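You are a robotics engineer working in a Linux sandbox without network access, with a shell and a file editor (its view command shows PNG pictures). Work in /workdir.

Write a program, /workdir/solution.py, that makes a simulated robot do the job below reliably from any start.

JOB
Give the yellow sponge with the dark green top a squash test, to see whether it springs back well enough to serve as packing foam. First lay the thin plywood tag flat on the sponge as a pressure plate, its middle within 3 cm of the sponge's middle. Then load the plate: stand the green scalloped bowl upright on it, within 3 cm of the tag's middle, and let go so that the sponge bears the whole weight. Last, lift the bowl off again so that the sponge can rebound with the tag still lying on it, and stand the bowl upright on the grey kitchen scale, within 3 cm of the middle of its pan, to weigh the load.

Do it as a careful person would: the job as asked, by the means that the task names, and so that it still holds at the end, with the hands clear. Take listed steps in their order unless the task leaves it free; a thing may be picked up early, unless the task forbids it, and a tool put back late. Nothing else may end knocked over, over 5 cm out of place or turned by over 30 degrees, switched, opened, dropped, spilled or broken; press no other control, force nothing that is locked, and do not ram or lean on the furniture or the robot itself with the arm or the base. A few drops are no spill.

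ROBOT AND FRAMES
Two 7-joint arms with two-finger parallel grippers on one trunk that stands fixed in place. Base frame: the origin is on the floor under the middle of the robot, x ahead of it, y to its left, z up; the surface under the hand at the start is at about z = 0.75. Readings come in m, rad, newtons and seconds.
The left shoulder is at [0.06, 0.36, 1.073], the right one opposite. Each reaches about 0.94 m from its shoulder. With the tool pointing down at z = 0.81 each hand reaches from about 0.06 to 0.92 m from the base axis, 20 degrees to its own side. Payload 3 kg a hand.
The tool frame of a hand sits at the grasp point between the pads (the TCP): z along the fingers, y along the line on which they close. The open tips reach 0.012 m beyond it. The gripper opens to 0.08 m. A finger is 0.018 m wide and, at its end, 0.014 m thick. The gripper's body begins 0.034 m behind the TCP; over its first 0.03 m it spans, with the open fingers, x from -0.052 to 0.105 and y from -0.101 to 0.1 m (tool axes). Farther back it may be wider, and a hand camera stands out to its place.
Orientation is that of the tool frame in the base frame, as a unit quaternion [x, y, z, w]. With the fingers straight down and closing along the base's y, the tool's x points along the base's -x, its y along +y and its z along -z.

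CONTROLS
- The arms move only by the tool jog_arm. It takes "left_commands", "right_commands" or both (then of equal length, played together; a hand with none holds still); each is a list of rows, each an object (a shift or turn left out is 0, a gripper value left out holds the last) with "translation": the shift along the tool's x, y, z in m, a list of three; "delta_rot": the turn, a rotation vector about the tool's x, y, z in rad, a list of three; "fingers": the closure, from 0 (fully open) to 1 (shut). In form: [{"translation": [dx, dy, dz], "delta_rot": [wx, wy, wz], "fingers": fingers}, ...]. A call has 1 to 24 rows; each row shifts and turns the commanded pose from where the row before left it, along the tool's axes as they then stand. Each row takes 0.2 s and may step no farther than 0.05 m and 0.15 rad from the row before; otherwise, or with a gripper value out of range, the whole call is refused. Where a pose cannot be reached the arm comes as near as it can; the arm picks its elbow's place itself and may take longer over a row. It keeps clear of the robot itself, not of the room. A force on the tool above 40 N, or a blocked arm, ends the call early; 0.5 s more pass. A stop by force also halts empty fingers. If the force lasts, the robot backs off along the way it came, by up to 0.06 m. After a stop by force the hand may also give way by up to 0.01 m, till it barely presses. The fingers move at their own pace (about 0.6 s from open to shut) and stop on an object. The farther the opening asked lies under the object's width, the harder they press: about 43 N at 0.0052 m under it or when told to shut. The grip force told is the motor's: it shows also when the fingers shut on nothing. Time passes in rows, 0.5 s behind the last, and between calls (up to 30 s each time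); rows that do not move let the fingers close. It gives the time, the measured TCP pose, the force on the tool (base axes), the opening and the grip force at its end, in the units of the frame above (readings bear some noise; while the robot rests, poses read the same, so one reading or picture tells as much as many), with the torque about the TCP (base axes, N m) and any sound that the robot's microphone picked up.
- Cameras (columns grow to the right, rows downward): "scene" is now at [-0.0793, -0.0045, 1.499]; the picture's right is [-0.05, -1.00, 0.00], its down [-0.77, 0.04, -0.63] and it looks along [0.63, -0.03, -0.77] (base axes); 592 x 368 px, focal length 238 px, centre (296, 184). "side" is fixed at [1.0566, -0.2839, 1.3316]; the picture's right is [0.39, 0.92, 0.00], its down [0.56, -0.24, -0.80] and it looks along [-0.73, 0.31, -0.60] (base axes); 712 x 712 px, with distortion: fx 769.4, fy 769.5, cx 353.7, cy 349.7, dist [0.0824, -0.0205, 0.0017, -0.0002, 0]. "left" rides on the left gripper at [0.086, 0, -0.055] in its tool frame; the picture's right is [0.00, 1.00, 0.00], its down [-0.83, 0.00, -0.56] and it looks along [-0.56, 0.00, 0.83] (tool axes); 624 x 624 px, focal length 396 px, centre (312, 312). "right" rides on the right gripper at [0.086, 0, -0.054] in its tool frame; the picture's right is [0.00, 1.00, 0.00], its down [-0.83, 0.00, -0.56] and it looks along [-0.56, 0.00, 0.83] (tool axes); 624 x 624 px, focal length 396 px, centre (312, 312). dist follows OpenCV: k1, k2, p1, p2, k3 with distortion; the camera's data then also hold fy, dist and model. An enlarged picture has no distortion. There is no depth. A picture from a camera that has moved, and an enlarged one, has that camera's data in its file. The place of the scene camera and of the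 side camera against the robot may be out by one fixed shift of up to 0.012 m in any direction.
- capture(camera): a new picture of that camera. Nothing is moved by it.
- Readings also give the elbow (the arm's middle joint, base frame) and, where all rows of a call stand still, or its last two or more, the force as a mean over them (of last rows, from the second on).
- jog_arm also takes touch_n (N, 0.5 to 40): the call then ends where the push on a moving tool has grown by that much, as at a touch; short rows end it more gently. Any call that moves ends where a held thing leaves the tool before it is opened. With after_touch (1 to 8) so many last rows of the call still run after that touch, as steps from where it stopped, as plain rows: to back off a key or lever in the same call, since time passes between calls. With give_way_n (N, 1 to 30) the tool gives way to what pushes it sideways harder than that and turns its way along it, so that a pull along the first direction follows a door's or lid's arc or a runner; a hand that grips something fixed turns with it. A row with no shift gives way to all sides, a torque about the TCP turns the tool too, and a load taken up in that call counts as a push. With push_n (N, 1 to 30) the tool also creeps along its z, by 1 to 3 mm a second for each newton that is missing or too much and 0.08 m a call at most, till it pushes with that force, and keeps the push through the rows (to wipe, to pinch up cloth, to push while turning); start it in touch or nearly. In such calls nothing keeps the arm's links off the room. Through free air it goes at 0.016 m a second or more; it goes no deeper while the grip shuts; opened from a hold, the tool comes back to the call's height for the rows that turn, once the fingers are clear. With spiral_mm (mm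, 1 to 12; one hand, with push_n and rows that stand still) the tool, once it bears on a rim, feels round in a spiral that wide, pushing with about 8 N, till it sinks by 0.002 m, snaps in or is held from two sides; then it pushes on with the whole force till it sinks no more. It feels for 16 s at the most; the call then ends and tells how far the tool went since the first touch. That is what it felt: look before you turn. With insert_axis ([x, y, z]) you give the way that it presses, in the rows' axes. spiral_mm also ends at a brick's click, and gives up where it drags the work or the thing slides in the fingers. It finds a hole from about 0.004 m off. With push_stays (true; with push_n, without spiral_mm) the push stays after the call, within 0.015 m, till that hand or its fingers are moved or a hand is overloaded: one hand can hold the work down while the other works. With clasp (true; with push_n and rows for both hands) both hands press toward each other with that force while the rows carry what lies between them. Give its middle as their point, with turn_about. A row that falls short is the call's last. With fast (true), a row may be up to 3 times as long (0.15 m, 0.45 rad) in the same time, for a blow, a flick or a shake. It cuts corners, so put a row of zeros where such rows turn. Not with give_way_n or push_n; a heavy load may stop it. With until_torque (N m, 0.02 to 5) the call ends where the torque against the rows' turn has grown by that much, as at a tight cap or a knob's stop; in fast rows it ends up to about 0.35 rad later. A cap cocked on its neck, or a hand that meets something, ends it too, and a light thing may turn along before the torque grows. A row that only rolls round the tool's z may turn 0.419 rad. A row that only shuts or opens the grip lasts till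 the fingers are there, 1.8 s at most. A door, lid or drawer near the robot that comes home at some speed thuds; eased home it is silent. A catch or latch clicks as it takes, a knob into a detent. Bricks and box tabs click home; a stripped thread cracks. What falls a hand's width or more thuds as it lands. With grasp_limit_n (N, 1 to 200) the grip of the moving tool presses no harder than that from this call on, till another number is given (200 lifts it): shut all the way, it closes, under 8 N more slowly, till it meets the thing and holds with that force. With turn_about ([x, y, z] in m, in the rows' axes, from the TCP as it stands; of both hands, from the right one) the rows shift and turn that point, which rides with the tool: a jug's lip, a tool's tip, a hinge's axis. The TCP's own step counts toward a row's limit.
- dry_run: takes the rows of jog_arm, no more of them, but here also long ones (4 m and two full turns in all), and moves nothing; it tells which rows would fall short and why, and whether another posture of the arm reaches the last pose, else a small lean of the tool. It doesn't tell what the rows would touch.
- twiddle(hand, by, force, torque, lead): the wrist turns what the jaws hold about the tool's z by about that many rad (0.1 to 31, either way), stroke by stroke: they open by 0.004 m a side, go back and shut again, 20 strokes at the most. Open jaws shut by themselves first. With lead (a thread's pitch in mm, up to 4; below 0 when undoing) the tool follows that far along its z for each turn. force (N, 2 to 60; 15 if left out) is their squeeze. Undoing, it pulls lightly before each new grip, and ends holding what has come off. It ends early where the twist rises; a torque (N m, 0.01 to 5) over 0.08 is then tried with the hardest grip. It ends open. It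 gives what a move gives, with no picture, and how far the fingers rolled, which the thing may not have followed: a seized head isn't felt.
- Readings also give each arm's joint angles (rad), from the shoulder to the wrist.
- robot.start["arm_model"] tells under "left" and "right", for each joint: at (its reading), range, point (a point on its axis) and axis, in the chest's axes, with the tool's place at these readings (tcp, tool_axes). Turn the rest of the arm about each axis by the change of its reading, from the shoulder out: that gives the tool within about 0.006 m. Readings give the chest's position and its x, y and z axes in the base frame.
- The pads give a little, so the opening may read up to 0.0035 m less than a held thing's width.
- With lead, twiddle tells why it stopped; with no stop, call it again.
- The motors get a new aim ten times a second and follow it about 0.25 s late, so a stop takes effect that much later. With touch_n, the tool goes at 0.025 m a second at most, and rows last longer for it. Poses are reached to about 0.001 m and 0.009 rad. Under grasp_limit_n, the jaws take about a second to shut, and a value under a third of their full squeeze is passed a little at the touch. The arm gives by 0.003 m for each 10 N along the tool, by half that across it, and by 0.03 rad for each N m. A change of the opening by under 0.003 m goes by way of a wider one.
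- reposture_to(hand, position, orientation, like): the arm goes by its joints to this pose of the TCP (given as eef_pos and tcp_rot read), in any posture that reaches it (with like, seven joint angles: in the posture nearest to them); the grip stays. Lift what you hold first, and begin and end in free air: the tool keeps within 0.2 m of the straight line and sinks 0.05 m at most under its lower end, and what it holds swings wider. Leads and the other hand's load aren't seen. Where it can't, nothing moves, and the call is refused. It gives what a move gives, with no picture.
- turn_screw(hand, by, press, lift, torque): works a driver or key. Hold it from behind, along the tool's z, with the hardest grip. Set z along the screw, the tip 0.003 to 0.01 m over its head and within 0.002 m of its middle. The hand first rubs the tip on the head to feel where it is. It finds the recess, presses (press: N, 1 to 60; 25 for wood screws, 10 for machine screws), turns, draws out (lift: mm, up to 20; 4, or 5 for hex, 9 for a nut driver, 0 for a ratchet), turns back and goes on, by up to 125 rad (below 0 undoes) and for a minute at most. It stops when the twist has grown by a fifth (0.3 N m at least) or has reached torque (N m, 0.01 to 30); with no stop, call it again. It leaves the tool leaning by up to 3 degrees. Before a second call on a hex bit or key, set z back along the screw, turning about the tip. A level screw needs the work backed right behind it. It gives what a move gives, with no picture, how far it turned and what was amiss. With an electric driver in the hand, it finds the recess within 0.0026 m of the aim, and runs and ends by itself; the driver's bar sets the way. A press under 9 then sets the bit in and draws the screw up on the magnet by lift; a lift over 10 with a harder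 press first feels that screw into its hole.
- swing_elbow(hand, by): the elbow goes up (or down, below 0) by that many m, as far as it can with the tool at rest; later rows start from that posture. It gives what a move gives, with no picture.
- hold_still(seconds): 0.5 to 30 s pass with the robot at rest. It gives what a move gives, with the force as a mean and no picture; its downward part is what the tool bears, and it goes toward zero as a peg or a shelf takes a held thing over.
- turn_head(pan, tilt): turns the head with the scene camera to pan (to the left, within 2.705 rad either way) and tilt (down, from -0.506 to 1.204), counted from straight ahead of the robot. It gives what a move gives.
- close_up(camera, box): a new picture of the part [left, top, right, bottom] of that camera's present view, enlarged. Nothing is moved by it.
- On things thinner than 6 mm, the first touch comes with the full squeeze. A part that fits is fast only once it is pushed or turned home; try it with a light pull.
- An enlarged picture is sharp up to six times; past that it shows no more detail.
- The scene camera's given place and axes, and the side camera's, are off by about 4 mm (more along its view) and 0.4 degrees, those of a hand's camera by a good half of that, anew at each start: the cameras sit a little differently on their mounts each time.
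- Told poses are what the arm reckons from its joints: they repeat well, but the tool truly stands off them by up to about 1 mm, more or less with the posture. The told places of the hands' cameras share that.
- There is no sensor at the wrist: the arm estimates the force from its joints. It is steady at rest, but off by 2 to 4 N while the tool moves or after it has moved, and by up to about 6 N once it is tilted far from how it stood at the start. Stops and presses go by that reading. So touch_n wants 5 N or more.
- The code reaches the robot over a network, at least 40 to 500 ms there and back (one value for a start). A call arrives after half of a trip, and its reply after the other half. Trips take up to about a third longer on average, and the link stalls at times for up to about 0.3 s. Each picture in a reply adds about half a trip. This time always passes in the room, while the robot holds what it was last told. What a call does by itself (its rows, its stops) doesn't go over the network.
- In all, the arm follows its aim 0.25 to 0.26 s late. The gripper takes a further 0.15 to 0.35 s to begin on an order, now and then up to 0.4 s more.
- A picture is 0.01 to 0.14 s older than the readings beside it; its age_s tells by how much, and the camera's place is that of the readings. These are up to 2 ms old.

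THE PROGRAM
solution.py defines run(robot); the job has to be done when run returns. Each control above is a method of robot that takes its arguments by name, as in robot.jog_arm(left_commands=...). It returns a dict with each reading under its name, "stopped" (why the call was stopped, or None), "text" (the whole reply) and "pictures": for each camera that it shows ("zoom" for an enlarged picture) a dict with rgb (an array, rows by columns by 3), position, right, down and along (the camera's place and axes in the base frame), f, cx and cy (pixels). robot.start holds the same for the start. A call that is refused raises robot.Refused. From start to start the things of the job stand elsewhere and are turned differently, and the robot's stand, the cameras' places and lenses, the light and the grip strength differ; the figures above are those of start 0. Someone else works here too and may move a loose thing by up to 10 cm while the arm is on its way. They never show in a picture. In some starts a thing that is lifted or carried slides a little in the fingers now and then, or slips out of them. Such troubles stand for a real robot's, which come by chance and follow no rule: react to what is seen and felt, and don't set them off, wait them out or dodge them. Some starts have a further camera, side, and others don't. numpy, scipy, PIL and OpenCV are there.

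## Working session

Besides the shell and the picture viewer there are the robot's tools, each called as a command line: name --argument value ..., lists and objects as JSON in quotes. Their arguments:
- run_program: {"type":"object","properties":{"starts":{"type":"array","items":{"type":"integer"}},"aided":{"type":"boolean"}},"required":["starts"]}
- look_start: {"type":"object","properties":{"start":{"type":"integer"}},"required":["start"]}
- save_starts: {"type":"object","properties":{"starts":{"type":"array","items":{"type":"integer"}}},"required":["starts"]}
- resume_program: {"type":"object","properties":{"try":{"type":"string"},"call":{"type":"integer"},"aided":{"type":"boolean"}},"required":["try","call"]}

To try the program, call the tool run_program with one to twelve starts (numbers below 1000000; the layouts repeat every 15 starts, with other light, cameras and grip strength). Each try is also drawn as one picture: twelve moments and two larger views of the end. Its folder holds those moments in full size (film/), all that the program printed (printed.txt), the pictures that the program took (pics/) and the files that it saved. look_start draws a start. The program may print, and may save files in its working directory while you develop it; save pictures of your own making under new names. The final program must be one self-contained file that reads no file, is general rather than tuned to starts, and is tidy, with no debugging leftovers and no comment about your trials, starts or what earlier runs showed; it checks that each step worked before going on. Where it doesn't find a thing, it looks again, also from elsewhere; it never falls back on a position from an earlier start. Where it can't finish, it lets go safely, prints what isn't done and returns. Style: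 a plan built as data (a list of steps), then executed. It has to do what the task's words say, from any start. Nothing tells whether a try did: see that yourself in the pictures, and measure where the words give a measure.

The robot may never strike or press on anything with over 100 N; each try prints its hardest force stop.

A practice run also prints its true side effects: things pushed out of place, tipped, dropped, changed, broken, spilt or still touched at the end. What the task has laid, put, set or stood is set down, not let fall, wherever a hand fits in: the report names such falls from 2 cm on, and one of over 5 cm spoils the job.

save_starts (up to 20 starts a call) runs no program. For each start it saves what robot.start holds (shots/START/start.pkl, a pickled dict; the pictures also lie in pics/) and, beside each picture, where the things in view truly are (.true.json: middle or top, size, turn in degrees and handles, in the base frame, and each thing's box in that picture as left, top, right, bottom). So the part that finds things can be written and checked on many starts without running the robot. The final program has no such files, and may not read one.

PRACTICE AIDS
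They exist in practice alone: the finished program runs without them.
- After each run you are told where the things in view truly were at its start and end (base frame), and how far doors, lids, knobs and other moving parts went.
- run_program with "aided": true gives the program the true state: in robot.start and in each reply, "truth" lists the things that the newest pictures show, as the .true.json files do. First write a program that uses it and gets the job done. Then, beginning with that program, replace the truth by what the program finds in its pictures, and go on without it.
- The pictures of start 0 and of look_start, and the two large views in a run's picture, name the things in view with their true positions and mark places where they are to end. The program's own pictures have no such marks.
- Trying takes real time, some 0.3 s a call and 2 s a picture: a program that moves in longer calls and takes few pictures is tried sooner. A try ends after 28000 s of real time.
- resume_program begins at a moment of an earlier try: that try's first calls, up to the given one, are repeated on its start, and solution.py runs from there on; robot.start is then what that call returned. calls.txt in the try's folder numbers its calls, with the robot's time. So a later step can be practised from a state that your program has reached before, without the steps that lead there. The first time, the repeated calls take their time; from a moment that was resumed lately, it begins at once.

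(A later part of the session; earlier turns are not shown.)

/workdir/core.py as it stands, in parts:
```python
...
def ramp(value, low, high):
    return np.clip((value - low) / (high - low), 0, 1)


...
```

```bash
cd /workdir; cat > v/wb.py <<'E'
import sys,glob,cv2,numpy as np,pickle
sys.path.insert(0,'.'); import core as C
from multiprocessing import Pool
cv2.setNumThreads(1)
def logs_of(f):
    colour=cv2.GaussianBlur(cv2.imread(f)[...,::-1].astype(np.float32),(0,0),0.9)[::6,::6]
    value=np.minimum(colour,252.5)/255; value=np.minimum(value,0.8)+0.2*np.arctanh(C.ramp(value,0.8,1.0))
    some=np.log(value+0.015).reshape(-1,3); return some[some.mean(1)>=np.percentile(some.mean(1),35)]
def est(some,pct):
    ok=some.max(1)<0.05; sp=np.ptp(some,axis=1)
    lim=max(0.3,np.percentile(sp[ok],pct)) if pct and ok.any() else 0.3
    plain=(sp<lim)&ok; pale=some[plain] if plain.sum()>50 else some
    w=np.median(pale-pale.mean(1,keepdims=True),0); return np.r_[w[0]-w[2],np.percentile(pale.mean(1),70),plain.mean(),ok.mean()]
def one(f):
    s=logs_of(f); return f,[est(s,p) for p in (0,30,45,60)]
if __name__=='__main__':
    fs=[]
    for r in sorted(glob.glob('runs/0*_start*')):
        if r[5:8] in('019','020','023','028','044','051','055'):
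            fs+=sorted(glob.glob(r+'/pics/*_zoom.png'))[:1]+sorted(glob.glob(r+'/pics/*_left.png'))[1:16]
    with Pool(2) as p: out=p.map(one,fs,chunksize=20)
    pickle.dump(out,open('/tmp/wb.pkl','wb'))
    for kind in('zoom','left'):
        o=[x for x in out if kind in x[0]]; a=np.array([x[1] for x in o])
        print(kind,len(o),'cast pct',np.percentile(a[:,2,0],[0,5,50,95,99,100]).round(2),'plain share',np.percentile(a[:,0,2],[0,1,5,50]).round(2))
        for k in(1,2,3): print('  variant',k,'changed>0.02',(np.abs(a[:,k,0]-a[:,0,0])>0.02).sum())
        for x in o:
            e=np.array(x[1])
            if abs(e[2,0]-e[0,0])>0.03: print('   ',x[0][5:],e[:,0].round(2),e[:,1].round(2),e[0,2:].round(2))
E
python v/wb.py | head -60
```

```text
zoom 84 cast pct [-0.09 -0.03  0.06  0.2   0.27  0.28] plain share [0.25 0.39 0.68 0.83]
  variant 1 changed>0.02 0
  variant 2 changed>0.02 0
  variant 3 changed>0.02 1
left 1223 cast pct [-0.31 -0.05  0.07  0.2   0.46  0.53] plain share [0.   0.   0.32 0.9 ]
  variant 1 changed>0.02 16
  variant 2 changed>0.02 19
  variant 3 changed>0.02 22
    051_start11713/pics/010_left.png [0.56 0.52 0.52 0.53] [-0.21 -0.35 -0.33 -0.3 ] [0.   0.55]
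    051_start11713/pics/013_left.png [0.54 0.5  0.51 0.51] [-0.14 -0.36 -0.36 -0.35] [0.   0.37]
    051_start11713/pics/023_left.png [0.58 0.48 0.51 0.53] [-0.23 -0.65 -0.55 -0.46] [0.   0.59]
    051_start11713/pics/029_left.png [0.59 0.44 0.47 0.49] [-0.17 -0.69 -0.69 -0.62] [0.   0.39]
    051_start11713/pics/035_left.png [0.54 0.5  0.5  0.51] [-0.13 -0.43 -0.41 -0.38] [0.   0.37]
    051_start11713/pics/043_left.png [0.6  0.51 0.53 0.55] [-0.4  -0.61 -0.49 -0.46] [0.   0.81]
    051_start11713/pics/050_left.png [0.55 0.45 0.48 0.49] [-0.18 -0.66 -0.62 -0.56] [0.   0.61]
    051_start11713/pics/053_left.png [0.57 0.46 0.48 0.5 ] [-0.23 -0.72 -0.64 -0.56] [0.   0.66]
    051_start11713/pics/056_left.png [0.57 0.46 0.49 0.52] [-0.35 -0.76 -0.62 -0.51] [0.  0.8]
    051_start11713/pics/059_left.png [0.57 0.44 0.49 0.51] [-0.4  -0.68 -0.6  -0.55] [0.   0.76]
    051_start11713/pics/067_left.png [0.5  0.44 0.46 0.47] [-0.48 -0.65 -0.69 -0.69] [0.   0.82]
    051_start11713/pics/074_left.png [0.58 0.43 0.46 0.49] [-0.28 -0.59 -0.58 -0.54] [0.   0.71]
    051_start11713/pics/077_left.png [0.58 0.45 0.47 0.49] [-0.16 -0.58 -0.59 -0.54] [0.   0.38]
    051_start11957/pics/013_left.png [0.24 0.3  0.31 0.32] [-0.19 -0.18 -0.2  -0.22] [0.08 0.97]
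    051_start11957/pics/023_left.png [0.17 0.32 0.32 0.33] [-0.38 -0.29 -0.3  -0.31] [0.09 0.8 ]
    051_start11957/pics/044_left.png [0.25 0.26 0.29 0.32] [-0.23 -0.27 -0.32 -0.32] [0.24 1.  ]
    051_start11957/pics/060_left.png [0.27 0.27 0.3  0.32] [-0.29 -0.3  -0.37 -0.32] [0.21 0.91]
    051_start11957/pics/075_left.png [0.26 0.27 0.3  0.32] [-0.58 -0.48 -0.37 -0.33] [0.21 0.93]
```

```bash
cd /workdir && wc -l src/*.py && cat src/a_head.py src/b_vision.py
```

```text
   20 src/a_head.py
  410 src/b_vision.py
   97 src/c_room.py
  150 src/d_arm.py
  671 src/e_job.py
 1348 total
"""Squash test of a sponge: tag on the sponge, bowl on the tag, then bowl on the scale.

Things are found in pictures by colour and then fitted by their outlines. The head camera
gives the overview, the hand camera the exact places. The plan at the end of this file is
a list of steps, each with a check of its result.
"""
from collections import Counter
from dataclasses import dataclass, replace
from itertools import product
from typing import Callable

import cv2
import numpy as np
from scipy.spatial.transform import Rotation

TABLE = 0.75
WORK_AREA = ((0.16, 0.92), (-0.50, 0.56))
CELL = 0.004
UP = np.array([0.0, 0.0, 1.0])


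# ---------------------------------------------------------------- shapes of the things

def slab(length, width, corner, bottom, top):
    """Edge points of a plate with rounded corners."""
    angles = np.radians([quarter * 90 + part for quarter in range(4) for part in (1, 30, 60, 89)])
    rays = np.stack([np.cos(angles), np.sin(angles)], 1)
    ring = np.sign(rays) * (np.array([length, width]) / 2 - corner) + corner * rays
    return np.vstack([np.c_[ring, np.full(len(ring), z)] for z in (bottom, top)])


def turned(profile, count=36):
    """Surface points of a round body, given as pairs of radius and height."""
    angles = np.linspace(0, 2 * np.pi, count, endpoint=False)
    return np.array([[r * np.cos(a), r * np.sin(a), z] for r, z in profile for a in angles])


@dataclass(frozen=True, eq=False)
class Model:
    """A thing's shape. Its origin is the middle of its underside, and x runs along its length.

    `face` is the part that is looked for in the picture layer `layer`, or by its edges alone.
    `tilts` are turns about its x and y to try where no level pose fits; `steepest` is the most it can lean.
    """
    name: str
    body: np.ndarray
    face: np.ndarray
    layer: str | None
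    hidden_by: tuple = ()
    slack: float = 0.002
    round: bool = False
    tilts: tuple = ()
    steepest: float = np.pi

    @property
    def height(self):
        return self.face[:, 2].max()


TAG = Model("tag", slab(0.085, 0.048, 0, 0, 0.003), slab(0.085, 0.048, 0, 0.0005, 0.003),
            "wood", hidden_by=("glaze",), tilts=((0.8, 0), (-0.8, 0), (0, 0.55), (0, -0.55)))
SPONGE = Model("sponge", slab(0.093, 0.064, 0.007, 0, 0.032), slab(0.093, 0.064, 0.007, 0.025, 0.032),
               "scourer", hidden_by=("wood", "glaze"))
BOWL = Model("bowl", turned([(0.015, 0), (0.036, 0.014), (0.045, 0.03), (0.049, 0.05)]),
             turned([(0.0447, 0.0495)]), "hollow", slack=0.004, round=True,
             tilts=((0.5, 0), (-0.5, 0), (0, 0.5), (0, -0.5)), steepest=0.9)
BOWL_MOUTH = replace(BOWL, layer="deep green")
BOWL_WALL = replace(BOWL, layer="green", face=turned([(0.016, 0), (0.028, 0.008), (0.037, 0.016), (0.043, 0.027),
                                                      (0.046, 0.038), (0.047, 0.0495)]))
FLUTES = turned([(0.045 * np.sin(angle), 0.05 - 0.044 * np.cos(angle)) for angle in np.linspace(0.3, 1.3, 24)],
                count=144).reshape(24, 144, 3)
SCALE = Model("scale", slab(0.22, 0.17, 0.018, 0, 0.018), slab(0.218, 0.168, 0.018, 0.016, 0.018),
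              None, hidden_by=("glaze", "scourer"), slack=0.004)
DISPLAY = Model("display", *[slab(0.024, 0.060, 0, 0.0179, 0.018)] * 2, "display")
DISPLAY_TO_MIDDLE = 0.086
MIDDLE_TO_PAN = 0.018


@dataclass(frozen=True, eq=False)
class Pose:
    """A frame in the base frame."""
    at: np.ndarray
    axes: np.ndarray

    @staticmethod
    def level(x, y, z, yaw=0.0):
        return Pose(np.array([x, y, z], float), Rotation.from_euler("z", yaw).as_matrix())

    @property
    def yaw(self):
        return np.arctan2(self.axes[1, 0], self.axes[0, 0])

    @property
    def tilt(self):
        return np.arccos(np.clip(self.axes[2, 2], -1, 1))

    @property
    def leans(self):
        return self.tilt > 0.17

    def levelled(self):
        return Pose.level(*self.at, self.yaw)

    def place(self, points):
        return self.at + np.asarray(points) @ self.axes.T

    def stepped(self, along):
        return replace(self, at=self.place([along, 0, 0]))

    def nudged(self, change):
        return Pose(self.at + change[:3], Rotation.from_rotvec(change[3:]).as_matrix() @ self.axes)


def apart(a, b):
    """Level distance between two points."""
    return float(np.hypot(a[0] - b[0], a[1] - b[1]))


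def ramp(value, low, high):
    return np.clip((value - low) / (high - low), 0, 1)


def without_specks(layer):
    filled = cv2.morphologyEx(layer, cv2.MORPH_CLOSE, np.ones((3, 3), np.uint8))
    return cv2.morphologyEx(filled, cv2.MORPH_OPEN, np.ones((5, 5), np.uint8))


GRID = np.stack(np.meshgrid(*(np.arange(*span, CELL) for span in WORK_AREA), indexing="ij"), -1)


def grid_at(height):
    return np.dstack([GRID, np.full(GRID.shape[:2], height)])


def cells_near(point, distance):
    return np.linalg.norm(GRID - point[:2], axis=2) < distance


def cells_of(points):
    cells = np.round((points[..., :2] - GRID[0, 0]) / CELL).astype(np.int32)
    return np.clip(cells, 0, np.array(GRID.shape[:2], np.int32) - 1)


# ---------------------------------------------------------------- pictures

@dataclass
class Match:
    """A fitted pose, the share of its outline in view, and the share of that on an edge.

    `hold` is small where the edges found all run one way and so leave the pose open.
    """
    pose: Pose
    in_view: float = 0.0
    support: float = 0.0
    hold: float = 0.0

    @property
    def good(self):
        return (self.in_view >= 0.22 and self.hold >= 0.05
                and self.support >= (0.7 if self.pose.tilt < 0.3 else 0.85))

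    @property
    def clear(self):
        return self.support > 0.85 and self.in_view > 0.55

    @property
    def merit(self):
        return self.support + 0.4 * self.in_view - 0.2 * self.pose.tilt


class View:
    """A picture, split into layers that tell how much each pixel looks like each material."""

    def __init__(self, picture):
        self.eye = np.array(picture["position"])
        self.axes = np.array([picture[key] for key in ("right", "down", "along")])
        self.focal = picture["f"]
        self.centre = np.array([picture["cx"], picture["cy"]])
        self.boxes = {}
        colour = cv2.GaussianBlur(picture["rgb"].astype(np.float32), (0, 0), 0.9)
        red, green, blue = cv2.split(self.against_table(colour))
        greenness, yellowness, light = green - red, green - blue, (red + green + blue) / 3
        glare = ramp(np.minimum(colour[..., 0], colour[..., 1]), 240, 248)
        warmth = (yellowness - greenness) * (1 + ramp(light, 0.05, 0.3))
        wood = (ramp(warmth, 0.04, 0.13) * ramp(yellowness, 0.62, 0.5)
                * np.maximum(ramp(greenness, 0.03, -0.01), glare) * ramp(light, -0.75, -0.5))
        glaze = np.maximum(ramp(greenness, 0.04, 0.10) * ramp(light, -0.05, -0.25), ramp(light, -1.3, -1.7))
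        scourer = ramp(greenness, 0.2, 0.35) * ramp(yellowness, 0.23, 0.32)
        hollow = (np.maximum(ramp(greenness, 0.16, 0.3), ramp(light, -1.1, -1.5))
                  * ramp(yellowness - 0.5 * greenness, 0.11, 0.06))
        hollow = np.maximum(hollow, ramp(light, -1.6, -1.9) * ramp(greenness, 0.15, 0.05))
        olive = (ramp(greenness + 0.5 * yellowness, 0.08, 0.16) * ramp(greenness, 0.0, 0.04)
                 * ramp(yellowness, 0.55, 0.45))
        self.layers = {
            "wood": without_specks(wood),
            "scourer": scourer,
            "glaze": without_specks(glaze * ramp(yellowness, 0.35, 0.27)),
            "hollow": without_specks(hollow),
            "deep green": without_specks(np.maximum(hollow, ramp(greenness, 0.16, 0.3))),
            "green": without_specks(np.maximum(hollow, olive)),
            "display": (ramp(greenness + yellowness, 0.05, 0.12) * ramp(greenness, 0.0, 0.04)
                        * ramp(light, -1.1, -0.7)),
            "colour": colour,
            "light": light,
            "tint": np.hypot(greenness, yellowness) * (1 - glare),
            "seen": np.ones_like(light),
        }

    @staticmethod
    def against_table(colour):
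        """Logarithms of the colours, with the highlights spread out and the pale table as zero."""
        value = np.minimum(colour, 252.5) / 255
        value = np.minimum(value, 0.8) + 0.2 * np.arctanh(ramp(value, 0.8, 1.0))
        logs = np.log(value + 0.015)
        some = logs[::6, ::6].reshape(-1, 3)
        some = some[some.mean(1) >= np.percentile(some.mean(1), 35)]
        plain = (np.ptp(some, axis=1) < 0.3) & (some.max(1) < 0.05)
        pale = some[plain] if plain.sum() > 50 else some
        white = np.median(pale - pale.mean(1, keepdims=True), 0) + np.percentile(pale.mean(1), 70)
        return (logs - white).astype(np.float32)

    def pixels(self, points):
        local = (points - self.eye) @ self.axes.T
        return self.centre + self.focal * local[..., :2] / np.maximum(local[..., 2:], 1e-3)

    def read(self, layer, pixels):
        layer = self.layers[layer] if isinstance(layer, str) else layer
        return cv2.remap(layer, pixels.astype(np.float32), None, cv2.INTER_LINEAR)

    def shows(self, point):
        return self.read("seen", self.pixels(point)[None, None])[0, 0] > 0.5

    def hide(self, points, margin):
        """Marks what lies behind the body with these corner points as not seen."""
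        hull = cv2.convexHull(np.clip(self.pixels(points), -5000, 5000).astype(np.int32))
        cv2.fillConvexPoly(self.layers["seen"], hull, 0)
        cv2.polylines(self.layers["seen"], [hull], True, 0, 2 * margin)

    def hide_fingers(self, tool, gap):
        for side in (-1, 1):
            corners = [(x, side * (gap / 2 + y), z) for x in (-0.012, 0.010)
                       for y, z in ((-0.001, 0.012), (0.016, 0.012), (-0.001, -0.02),
                                    (0.003, -0.04), (0.05, -0.035))]
            self.hide(tool.place(corners), 5)

    def covered(self, model, pixels):
        """How far something else keeps these pixels from showing the thing."""
        return np.max([1 - self.read("seen", pixels)]
                      + [self.read(layer, pixels) for layer in model.hidden_by], 0)

    def behind_boxes(self, model, points):
        """Which of the thing's points lie well behind the other box-shaped things."""
        behind = np.zeros(len(points), bool)
        for other, pose in self.boxes.items():
            rays, eye = (points - self.eye) @ pose.axes + 1e-9, (self.eye - pose.at) @ pose.axes
            faces = np.stack([(corner - eye) / rays for corner in (other.body.min(0), other.body.max(0))])
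            enters, leaves = faces.min(0).max(1), faces.max(0).min(1)
            depth = (1 - enters) * np.linalg.norm(rays, axis=1)
            behind |= (other is not model) & (enters < leaves) & (depth > 0.012)
        return behind

    def scan(self, model, base, region, count=3):
        """The likeliest level poses at this height: its colour inside the outline, none around."""
        pixels = self.pixels(grid_at(base + model.height))
        own = self.read(model.layer, pixels) * self.read("seen", pixels)
        other = np.clip(1 - own - self.covered(model, pixels), 0, 1)
        half = int(np.abs(model.face).max() * 1.3 / CELL) + 5
        turns = [0.0] if model.round else np.radians(np.arange(0, 180, 15))
        scores = []
        for yaw in turns:
            corners = Pose.level(0, 0, 0, yaw).place(model.face)[:, 1::-1] / CELL + half
            inside = np.zeros((2 * half + 1,) * 2, np.float32)
            cv2.fillConvexPoly(inside, cv2.convexHull((corners * 16).astype(np.int32)), 1, shift=4)
            ring = cv2.dilate(inside, np.ones((7, 7), np.uint8)) - inside
            scores.append(cv2.filter2D(own, -1, inside / inside.sum() - ring / ring.sum())
                          - cv2.filter2D(other, -1, 0.5 * inside / inside.sum()))
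        best, turn = np.where(region, np.max(scores, 0), -1), np.argmax(scores, 0)
        poses = []
        for _ in range(count):
            cell = np.unravel_index(best.argmax(), best.shape)
            if best[cell] < -0.2:
                break
            poses.append(Pose.level(*GRID[cell], base, turns[turn[cell]]))
            best[cells_near(GRID[cell], 0.04)] = -1
        return poses

    def outline(self, model, pose, count=80):
        """Evenly spread points of the model's outline, and their outward normals in the picture."""
        order = cv2.convexHull(self.pixels(pose.place(model.face)).astype(np.float32),
                               returnPoints=False)[:, 0]
        loop = model.face[np.r_[order, order[0]]]
        way = np.r_[0, np.cumsum(np.linalg.norm(np.diff(loop, axis=0), axis=1))]
        stops = (np.arange(count) + 0.5) / count * way[-1]
        side = np.searchsorted(way, stops) - 1
        along = np.diff(self.pixels(pose.place(loop)), axis=0)[side]
        normals = along[:, ::-1] * [1, -1] / (np.linalg.norm(along, axis=1, keepdims=True) + 1e-9)
        return np.stack([np.interp(stops, way, part) for part in loop.T], 1), normals

    def edges(self, model, pixels, normals, reach, step):
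        """For each outline point: the offset of its edge, whether it has one, whether it shows."""
        half = round(reach / step)
        offsets = np.arange(-half - 5, half + 6) * step
        lines = pixels[:, None] + normals[:, None] * offsets[:, None]
        colours, seen = self.read("colour", lines), self.read("seen", lines) > 0.99
        covered = self.covered(model, lines) > 0.5
        contrast = np.linalg.norm(colours[:, 6:-4] - colours[:, 4:-6], axis=2)
        if model.layer:
            own = self.read(model.layer, lines)
            border = np.maximum(own[:, :-10], own[:, 2:-8]) - np.minimum(own[:, 8:-2], own[:, 10:])
            strength = ramp(border, 0.1, 0.6) * contrast / (contrast + 8)
        else:
            gradual = np.linalg.norm(colours[:, 10:] - colours[:, :-10], axis=2) / 5
            strength = ramp(contrast - gradual, 2, 14) * np.linspace(1, 0.45, contrast.shape[1])
        strength *= seen[:, :-10] & seen[:, 10:] & ~covered[:, 9:-1]
        offsets = offsets[5:-5]
        peak = np.argmax(strength * (1 - 0.3 * np.abs(offsets) / reach), 1)
        near = (contrast ** 2 + 1e-3) * (np.abs(offsets - offsets[peak, None]) < 2.5 * step)
        found = strength[np.arange(len(peak)), peak] > 0.25
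        return near @ offsets / near.sum(1), found, seen[:, half] & ~covered[:, half + 9]

    def fit(self, model, pose, reach=0.014):
        """Draws the model's outline onto the edges in the picture, from a pose within reach."""
        if (pose.at - self.eye) @ self.axes[2] < 0.05:
            return Match(pose)
        scale = self.focal / np.linalg.norm(pose.at - self.eye)
        step, slack = max(0.8, 0.0004 * scale), max(1.5, model.slack * scale)
        free = [0, 1, 2, 3, 4, 5] if model.tilts else [0, 1, 2, 5]
        moves = np.diag([1, 1, 1, 25, 25, 25])[free] * 1e-3
        for span in np.geomspace(reach * scale, 2 * slack, 5).tolist() + [2 * slack]:
            points, normals = self.outline(model, pose)
            pixels = self.pixels(pose.place(points))
            offsets, found, shows = self.edges(model, pixels, normals, span, step)
            found, shows = (found, shows) & ~self.behind_boxes(model, pose.place(points))
            slopes = np.stack([((self.pixels(pose.nudged(move).place(points)) - pixels) * normals).sum(1)
                               for move in moves], 1)
            change = np.zeros(len(moves))
            for width in (span, span / 2, span / 4, span / 4):
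                weighted = slopes.T * found / (1 + ((offsets - slopes @ change) / width) ** 2) ** 2
                change = np.linalg.solve(weighted @ slopes + 0.2 * (scale / 1000) ** 2 * np.eye(len(moves)),
                                         weighted @ offsets)
            pose = pose.nudged(change @ moves)
        on_edge = found & (np.abs(offsets - slopes @ change) < slack)
        shows |= on_edge
        hold = np.linalg.eigvalsh(normals[on_edge].T @ normals[on_edge] / len(normals))[0]
        return Match(pose, shows.mean(), on_edge.sum() / max(shows.sum(), 1), hold)

    def by_display(self, match):
        """The scale's match, placed by its display, since the outline alone may catch a neighbour's edge.

        With the display hidden the match is not clear; with none where it should be, it is no good.
        """
        display = self.fit(DISPLAY, match.pose.stepped(-DISPLAY_TO_MIDDLE), reach=0.016)
        if not display.good:
            absent = display.in_view > 0.5 and display.support < 0.4
            return replace(match, support=0.0 if absent else min(match.support, 0.75))
        facing = Pose.level(*self.settle(DISPLAY, display.pose, TABLE).at, match.pose.yaw)
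        return replace(match, pose=facing.stepped(DISPLAY_TO_MIDDLE), hold=max(match.hold, display.hold))

    def settle(self, model, pose, base):
        """The level pose at this height that looks the same as the fitted one, but for its size."""
        ray = pose.place([0, 0, model.height]) - self.eye
        x, y, _ = self.eye + ray * (base + model.height - self.eye[2]) / ray[2]
        return Pose.level(x, y, base, pose.yaw)

    def prop(self, model, pose, base):
        """The leaning pose, moved along the line of sight till its lowest point is at this height."""
        ray = pose.at - self.eye
        return replace(pose, at=pose.at + ray * (base - pose.place(model.body)[:, 2].min()) / ray[2])

    def mirrored(self, pose):
        """The bowl's other pose in which its rim looks the same."""
        rim = pose.place([0, 0, BOWL.height])
        turn = Rotation.from_rotvec(np.pi * (rim - self.eye) / np.linalg.norm(rim - self.eye)).as_matrix()
        return Pose(rim + turn @ (pose.at - rim), turn @ pose.axes)

    def flute_misfit(self, match):
        """Small where the flutes in the picture run to the foot of the fitted bowl."""
        light = self.read("light", self.pixels(match.pose.place(FLUTES)))
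        along, across = (np.abs(np.diff(light, axis=axis)).mean() for axis in (0, 1))
        return along / (across + 1e-6)

    def starts(self, model, base, region):
        if model is not SCALE:
            return self.scan(model, base, region)
        poses = []
        for display in self.scan(DISPLAY, base, True, 4):
            display = self.settle(DISPLAY, self.fit(DISPLAY, display, reach=0.006).pose, base)
            poses += [Pose.level(*display.at, yaw).stepped(DISPLAY_TO_MIDDLE)
                      for yaw in display.yaw + np.radians([-5, 0, 5, 175, 180, 185])]
        return poses

    def lying_starts(self, region):
        """Poses of a bowl that lies on its side, facing any way, at the likeliest patches of its green."""
        for upright in self.scan(replace(BOWL, layer="green"), TABLE - 0.012, region, 2):
            for heading in np.radians(np.arange(0, 360, 45)):
                axes = Rotation.from_rotvec(0.75 * np.array([np.cos(heading), np.sin(heading), 0])).as_matrix()
                yield Pose(upright.at + 0.04 * (UP - axes[:, 2]), axes)

    def find(self, model, bases, region, guess=None, scan=True):
        """Good fits at about these heights and in the region, a mask of the table's cells; the best first.

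        Fitting begins at the guess, and goes on to level and then leaning poses till one is clear.
        A bowl on its side is fitted by its wall first, and then by its mouth where that shows.
        """
        def fits(starts, shape=model):
            play = 0.08 * (self.eye[2] - TABLE)
            tried = [self.fit(shape, start) for start in starts]
            return [match for match in (map(self.by_display, tried) if model is SCALE else tried)
                    if match.good and min(bases) - play < match.pose.at[2] < max(bases) + play
                    and match.pose.tilt < model.steepest and region[tuple(cells_of(match.pose.at))]]

        def settled():
            return not scan or any(match.clear for match in matches)

        guesses = [guess] if guess else []
        matches = fits(guesses)
        if not settled():
            starts = [start for base in bases for start in self.starts(model, base, region)]
            matches += fits(starts)
            if not settled():
                matches += fits(start.nudged(np.r_[0, 0, 0, start.axes[:, :2] @ tilt])
                                for start in guesses + starts for tilt in model.tilts)
        if not settled() and model is BOWL:
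            walls = fits(self.lying_starts(region), BOWL_WALL)
            matches += fits([wall.pose for wall in walls], BOWL_MOUTH) or walls
        matches.sort(key=lambda match: -match.merit)
        if matches and model is BOWL:
            twin = [self.mirrored(matches[0].pose)]
            matches[0] = min([matches[0], *(fits(twin) or fits(twin, BOWL_MOUTH))], key=self.flute_misfit)
        return matches
```

```bash
cd /workdir && cat src/c_room.py
```

```text
# ---------------------------------------------------------------- room for the hand

TALL = 0.26
LEVELS = np.arange(0, 0.11, 0.004)


def disc(size):
    return cv2.getStructuringElement(cv2.MORPH_ELLIPSE, (size, size))


def clutter_heights(view, places):
    """For each cell of the table, how high something other than the job's things may stand there.

    One picture tells no heights, so all that is bulky counts as tall, and all that is thin as flat.
    Cells in front of the table's edge get a negative height.
    """
    light, tint = view.layers["light"], view.layers["tint"]
    sharp = np.abs(light - cv2.GaussianBlur(light, (0, 0), 1.5)) > 0.035
    beside_edge = cv2.dilate(sharp.astype(np.uint8), disc(15)) > 0
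    busy = (sharp | (tint > 0.2) | (beside_edge & (light < -0.42))).astype(np.uint8)
    busy = cv2.morphologyEx(busy, cv2.MORPH_CLOSE, disc(5))
    bare = cv2.morphologyEx(1 - busy, cv2.MORPH_OPEN, disc(11)).astype(np.float32)
    for model, pose in places.items():
        hull = cv2.convexHull(view.pixels(pose.place(model.body)).astype(np.int32))
        cv2.fillConvexPoly(bare, hull, 1)
        cv2.polylines(bare, [hull], True, 1, 15)
    taken = (view.read(bare, view.pixels(grid_at(TABLE))) < 0.5).astype(np.uint8)
    pale = view.read("light", view.pixels(grid_at(TABLE))) > -0.3
    front_edge = np.argmax((pale & (taken == 0)).mean(1) > 0.3)
    taken[:front_edge + 3] = 0
    bulky = cv2.dilate(cv2.morphologyEx(taken, cv2.MORPH_OPEN, disc(9)), disc(3))
    heights = np.maximum(bulky * TALL, cv2.morphologyEx(taken, cv2.MORPH_OPEN, disc(3)) * 0.01)
    heights[:front_edge + 3] = -TABLE
    return heights


class Room:
    """The free space over the table, between the clutter and the given things."""

    def __init__(self, clutter, places):
        self.table = clutter >= 0
        heights = np.maximum(clutter, 0).astype(np.float32)
        for model, pose in places.items():
            body = pose.place(model.body)
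            patch = np.zeros_like(heights)
            cv2.fillConvexPoly(patch, cv2.convexHull(cells_of(body)[:, ::-1].copy()),
                               body[:, 2].max() - TABLE)
            heights = np.maximum(heights, patch)
        self.low_things = cv2.dilate(heights * (heights < TALL / 2), disc(7))
        self.distances = np.ones((len(LEVELS), *heights.shape), np.float32)
        for index, level in enumerate(LEVELS):
            taken = (heights > max(level - 0.002, 0.005)).astype(np.uint8)
            outside, inside = (cv2.distanceTransform(part, cv2.DIST_L2, 3) for part in (1 - taken, taken))
            self.distances[index] = np.minimum((outside - inside - 0.5) * CELL, 1.0)

    def around(self, points):
        """How far the points are, sideways, from anything that reaches up to their height."""
        if points[:, 2].min() < TABLE - 0.001:
            return points[:, 2].min() - TABLE
        level = np.clip((points[:, 2] - TABLE) // LEVELS[1], 0, len(LEVELS) - 1).astype(int)
        return float(self.distances[(level, *cells_of(points).T)].min())

    def from_tall(self, points):
        return float(self.distances[(-1, *cells_of(points).T)].min())

    def bars(self, aim, gap):
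        """Whether the hand would be deeper in tall clutter than the map's generous outlines can account for."""
        return self.from_tall(aim.pose.place(hand_points(gap))) < -0.05

    def squeeze(self, start, goal):
        """How much nearer than is wanted the hand comes to something tall between two aims."""
        hand = hand_points(OPEN)
        rooms = [self.from_tall(aim.pose.place(hand)) for aim in [start] + start.way_to(goal, 0.04, 0.3)]
        return max(0.0, min(0.015, rooms[0], rooms[-1]) - min(rooms))

    def over_table(self, points):
        return bool(self.table[tuple(cells_of(points).T)].all())

    def top_under(self, points):
        return TABLE + float(self.low_things[tuple(cells_of(points).T)].max())


def hand_points(gap):
    """Points on the outside of the hand, in its tool frame."""
    def sheet(xs, ys, z):
        return [(x, y, z) for x in np.linspace(*xs) for y in np.linspace(*ys)]

    points = (sheet((-0.03, 0.03, 4), (-0.101, 0.101, 13), -0.036)
              + sheet((-0.052, 0.105, 10), (-0.026, 0.026, 4), -0.034)
              + sheet((-0.055, 0.055, 5), (-0.055, 0.055, 5), -0.10))
    for side in (-1, 1):
        for z, thickness in ((0.012, 0.014), (-0.005, 0.018), (-0.02, 0.026)):
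            points += sheet((-0.009, 0.009, 2), (side * gap / 2, side * (gap / 2 + thickness), 2), z)
    return np.array(points)
```

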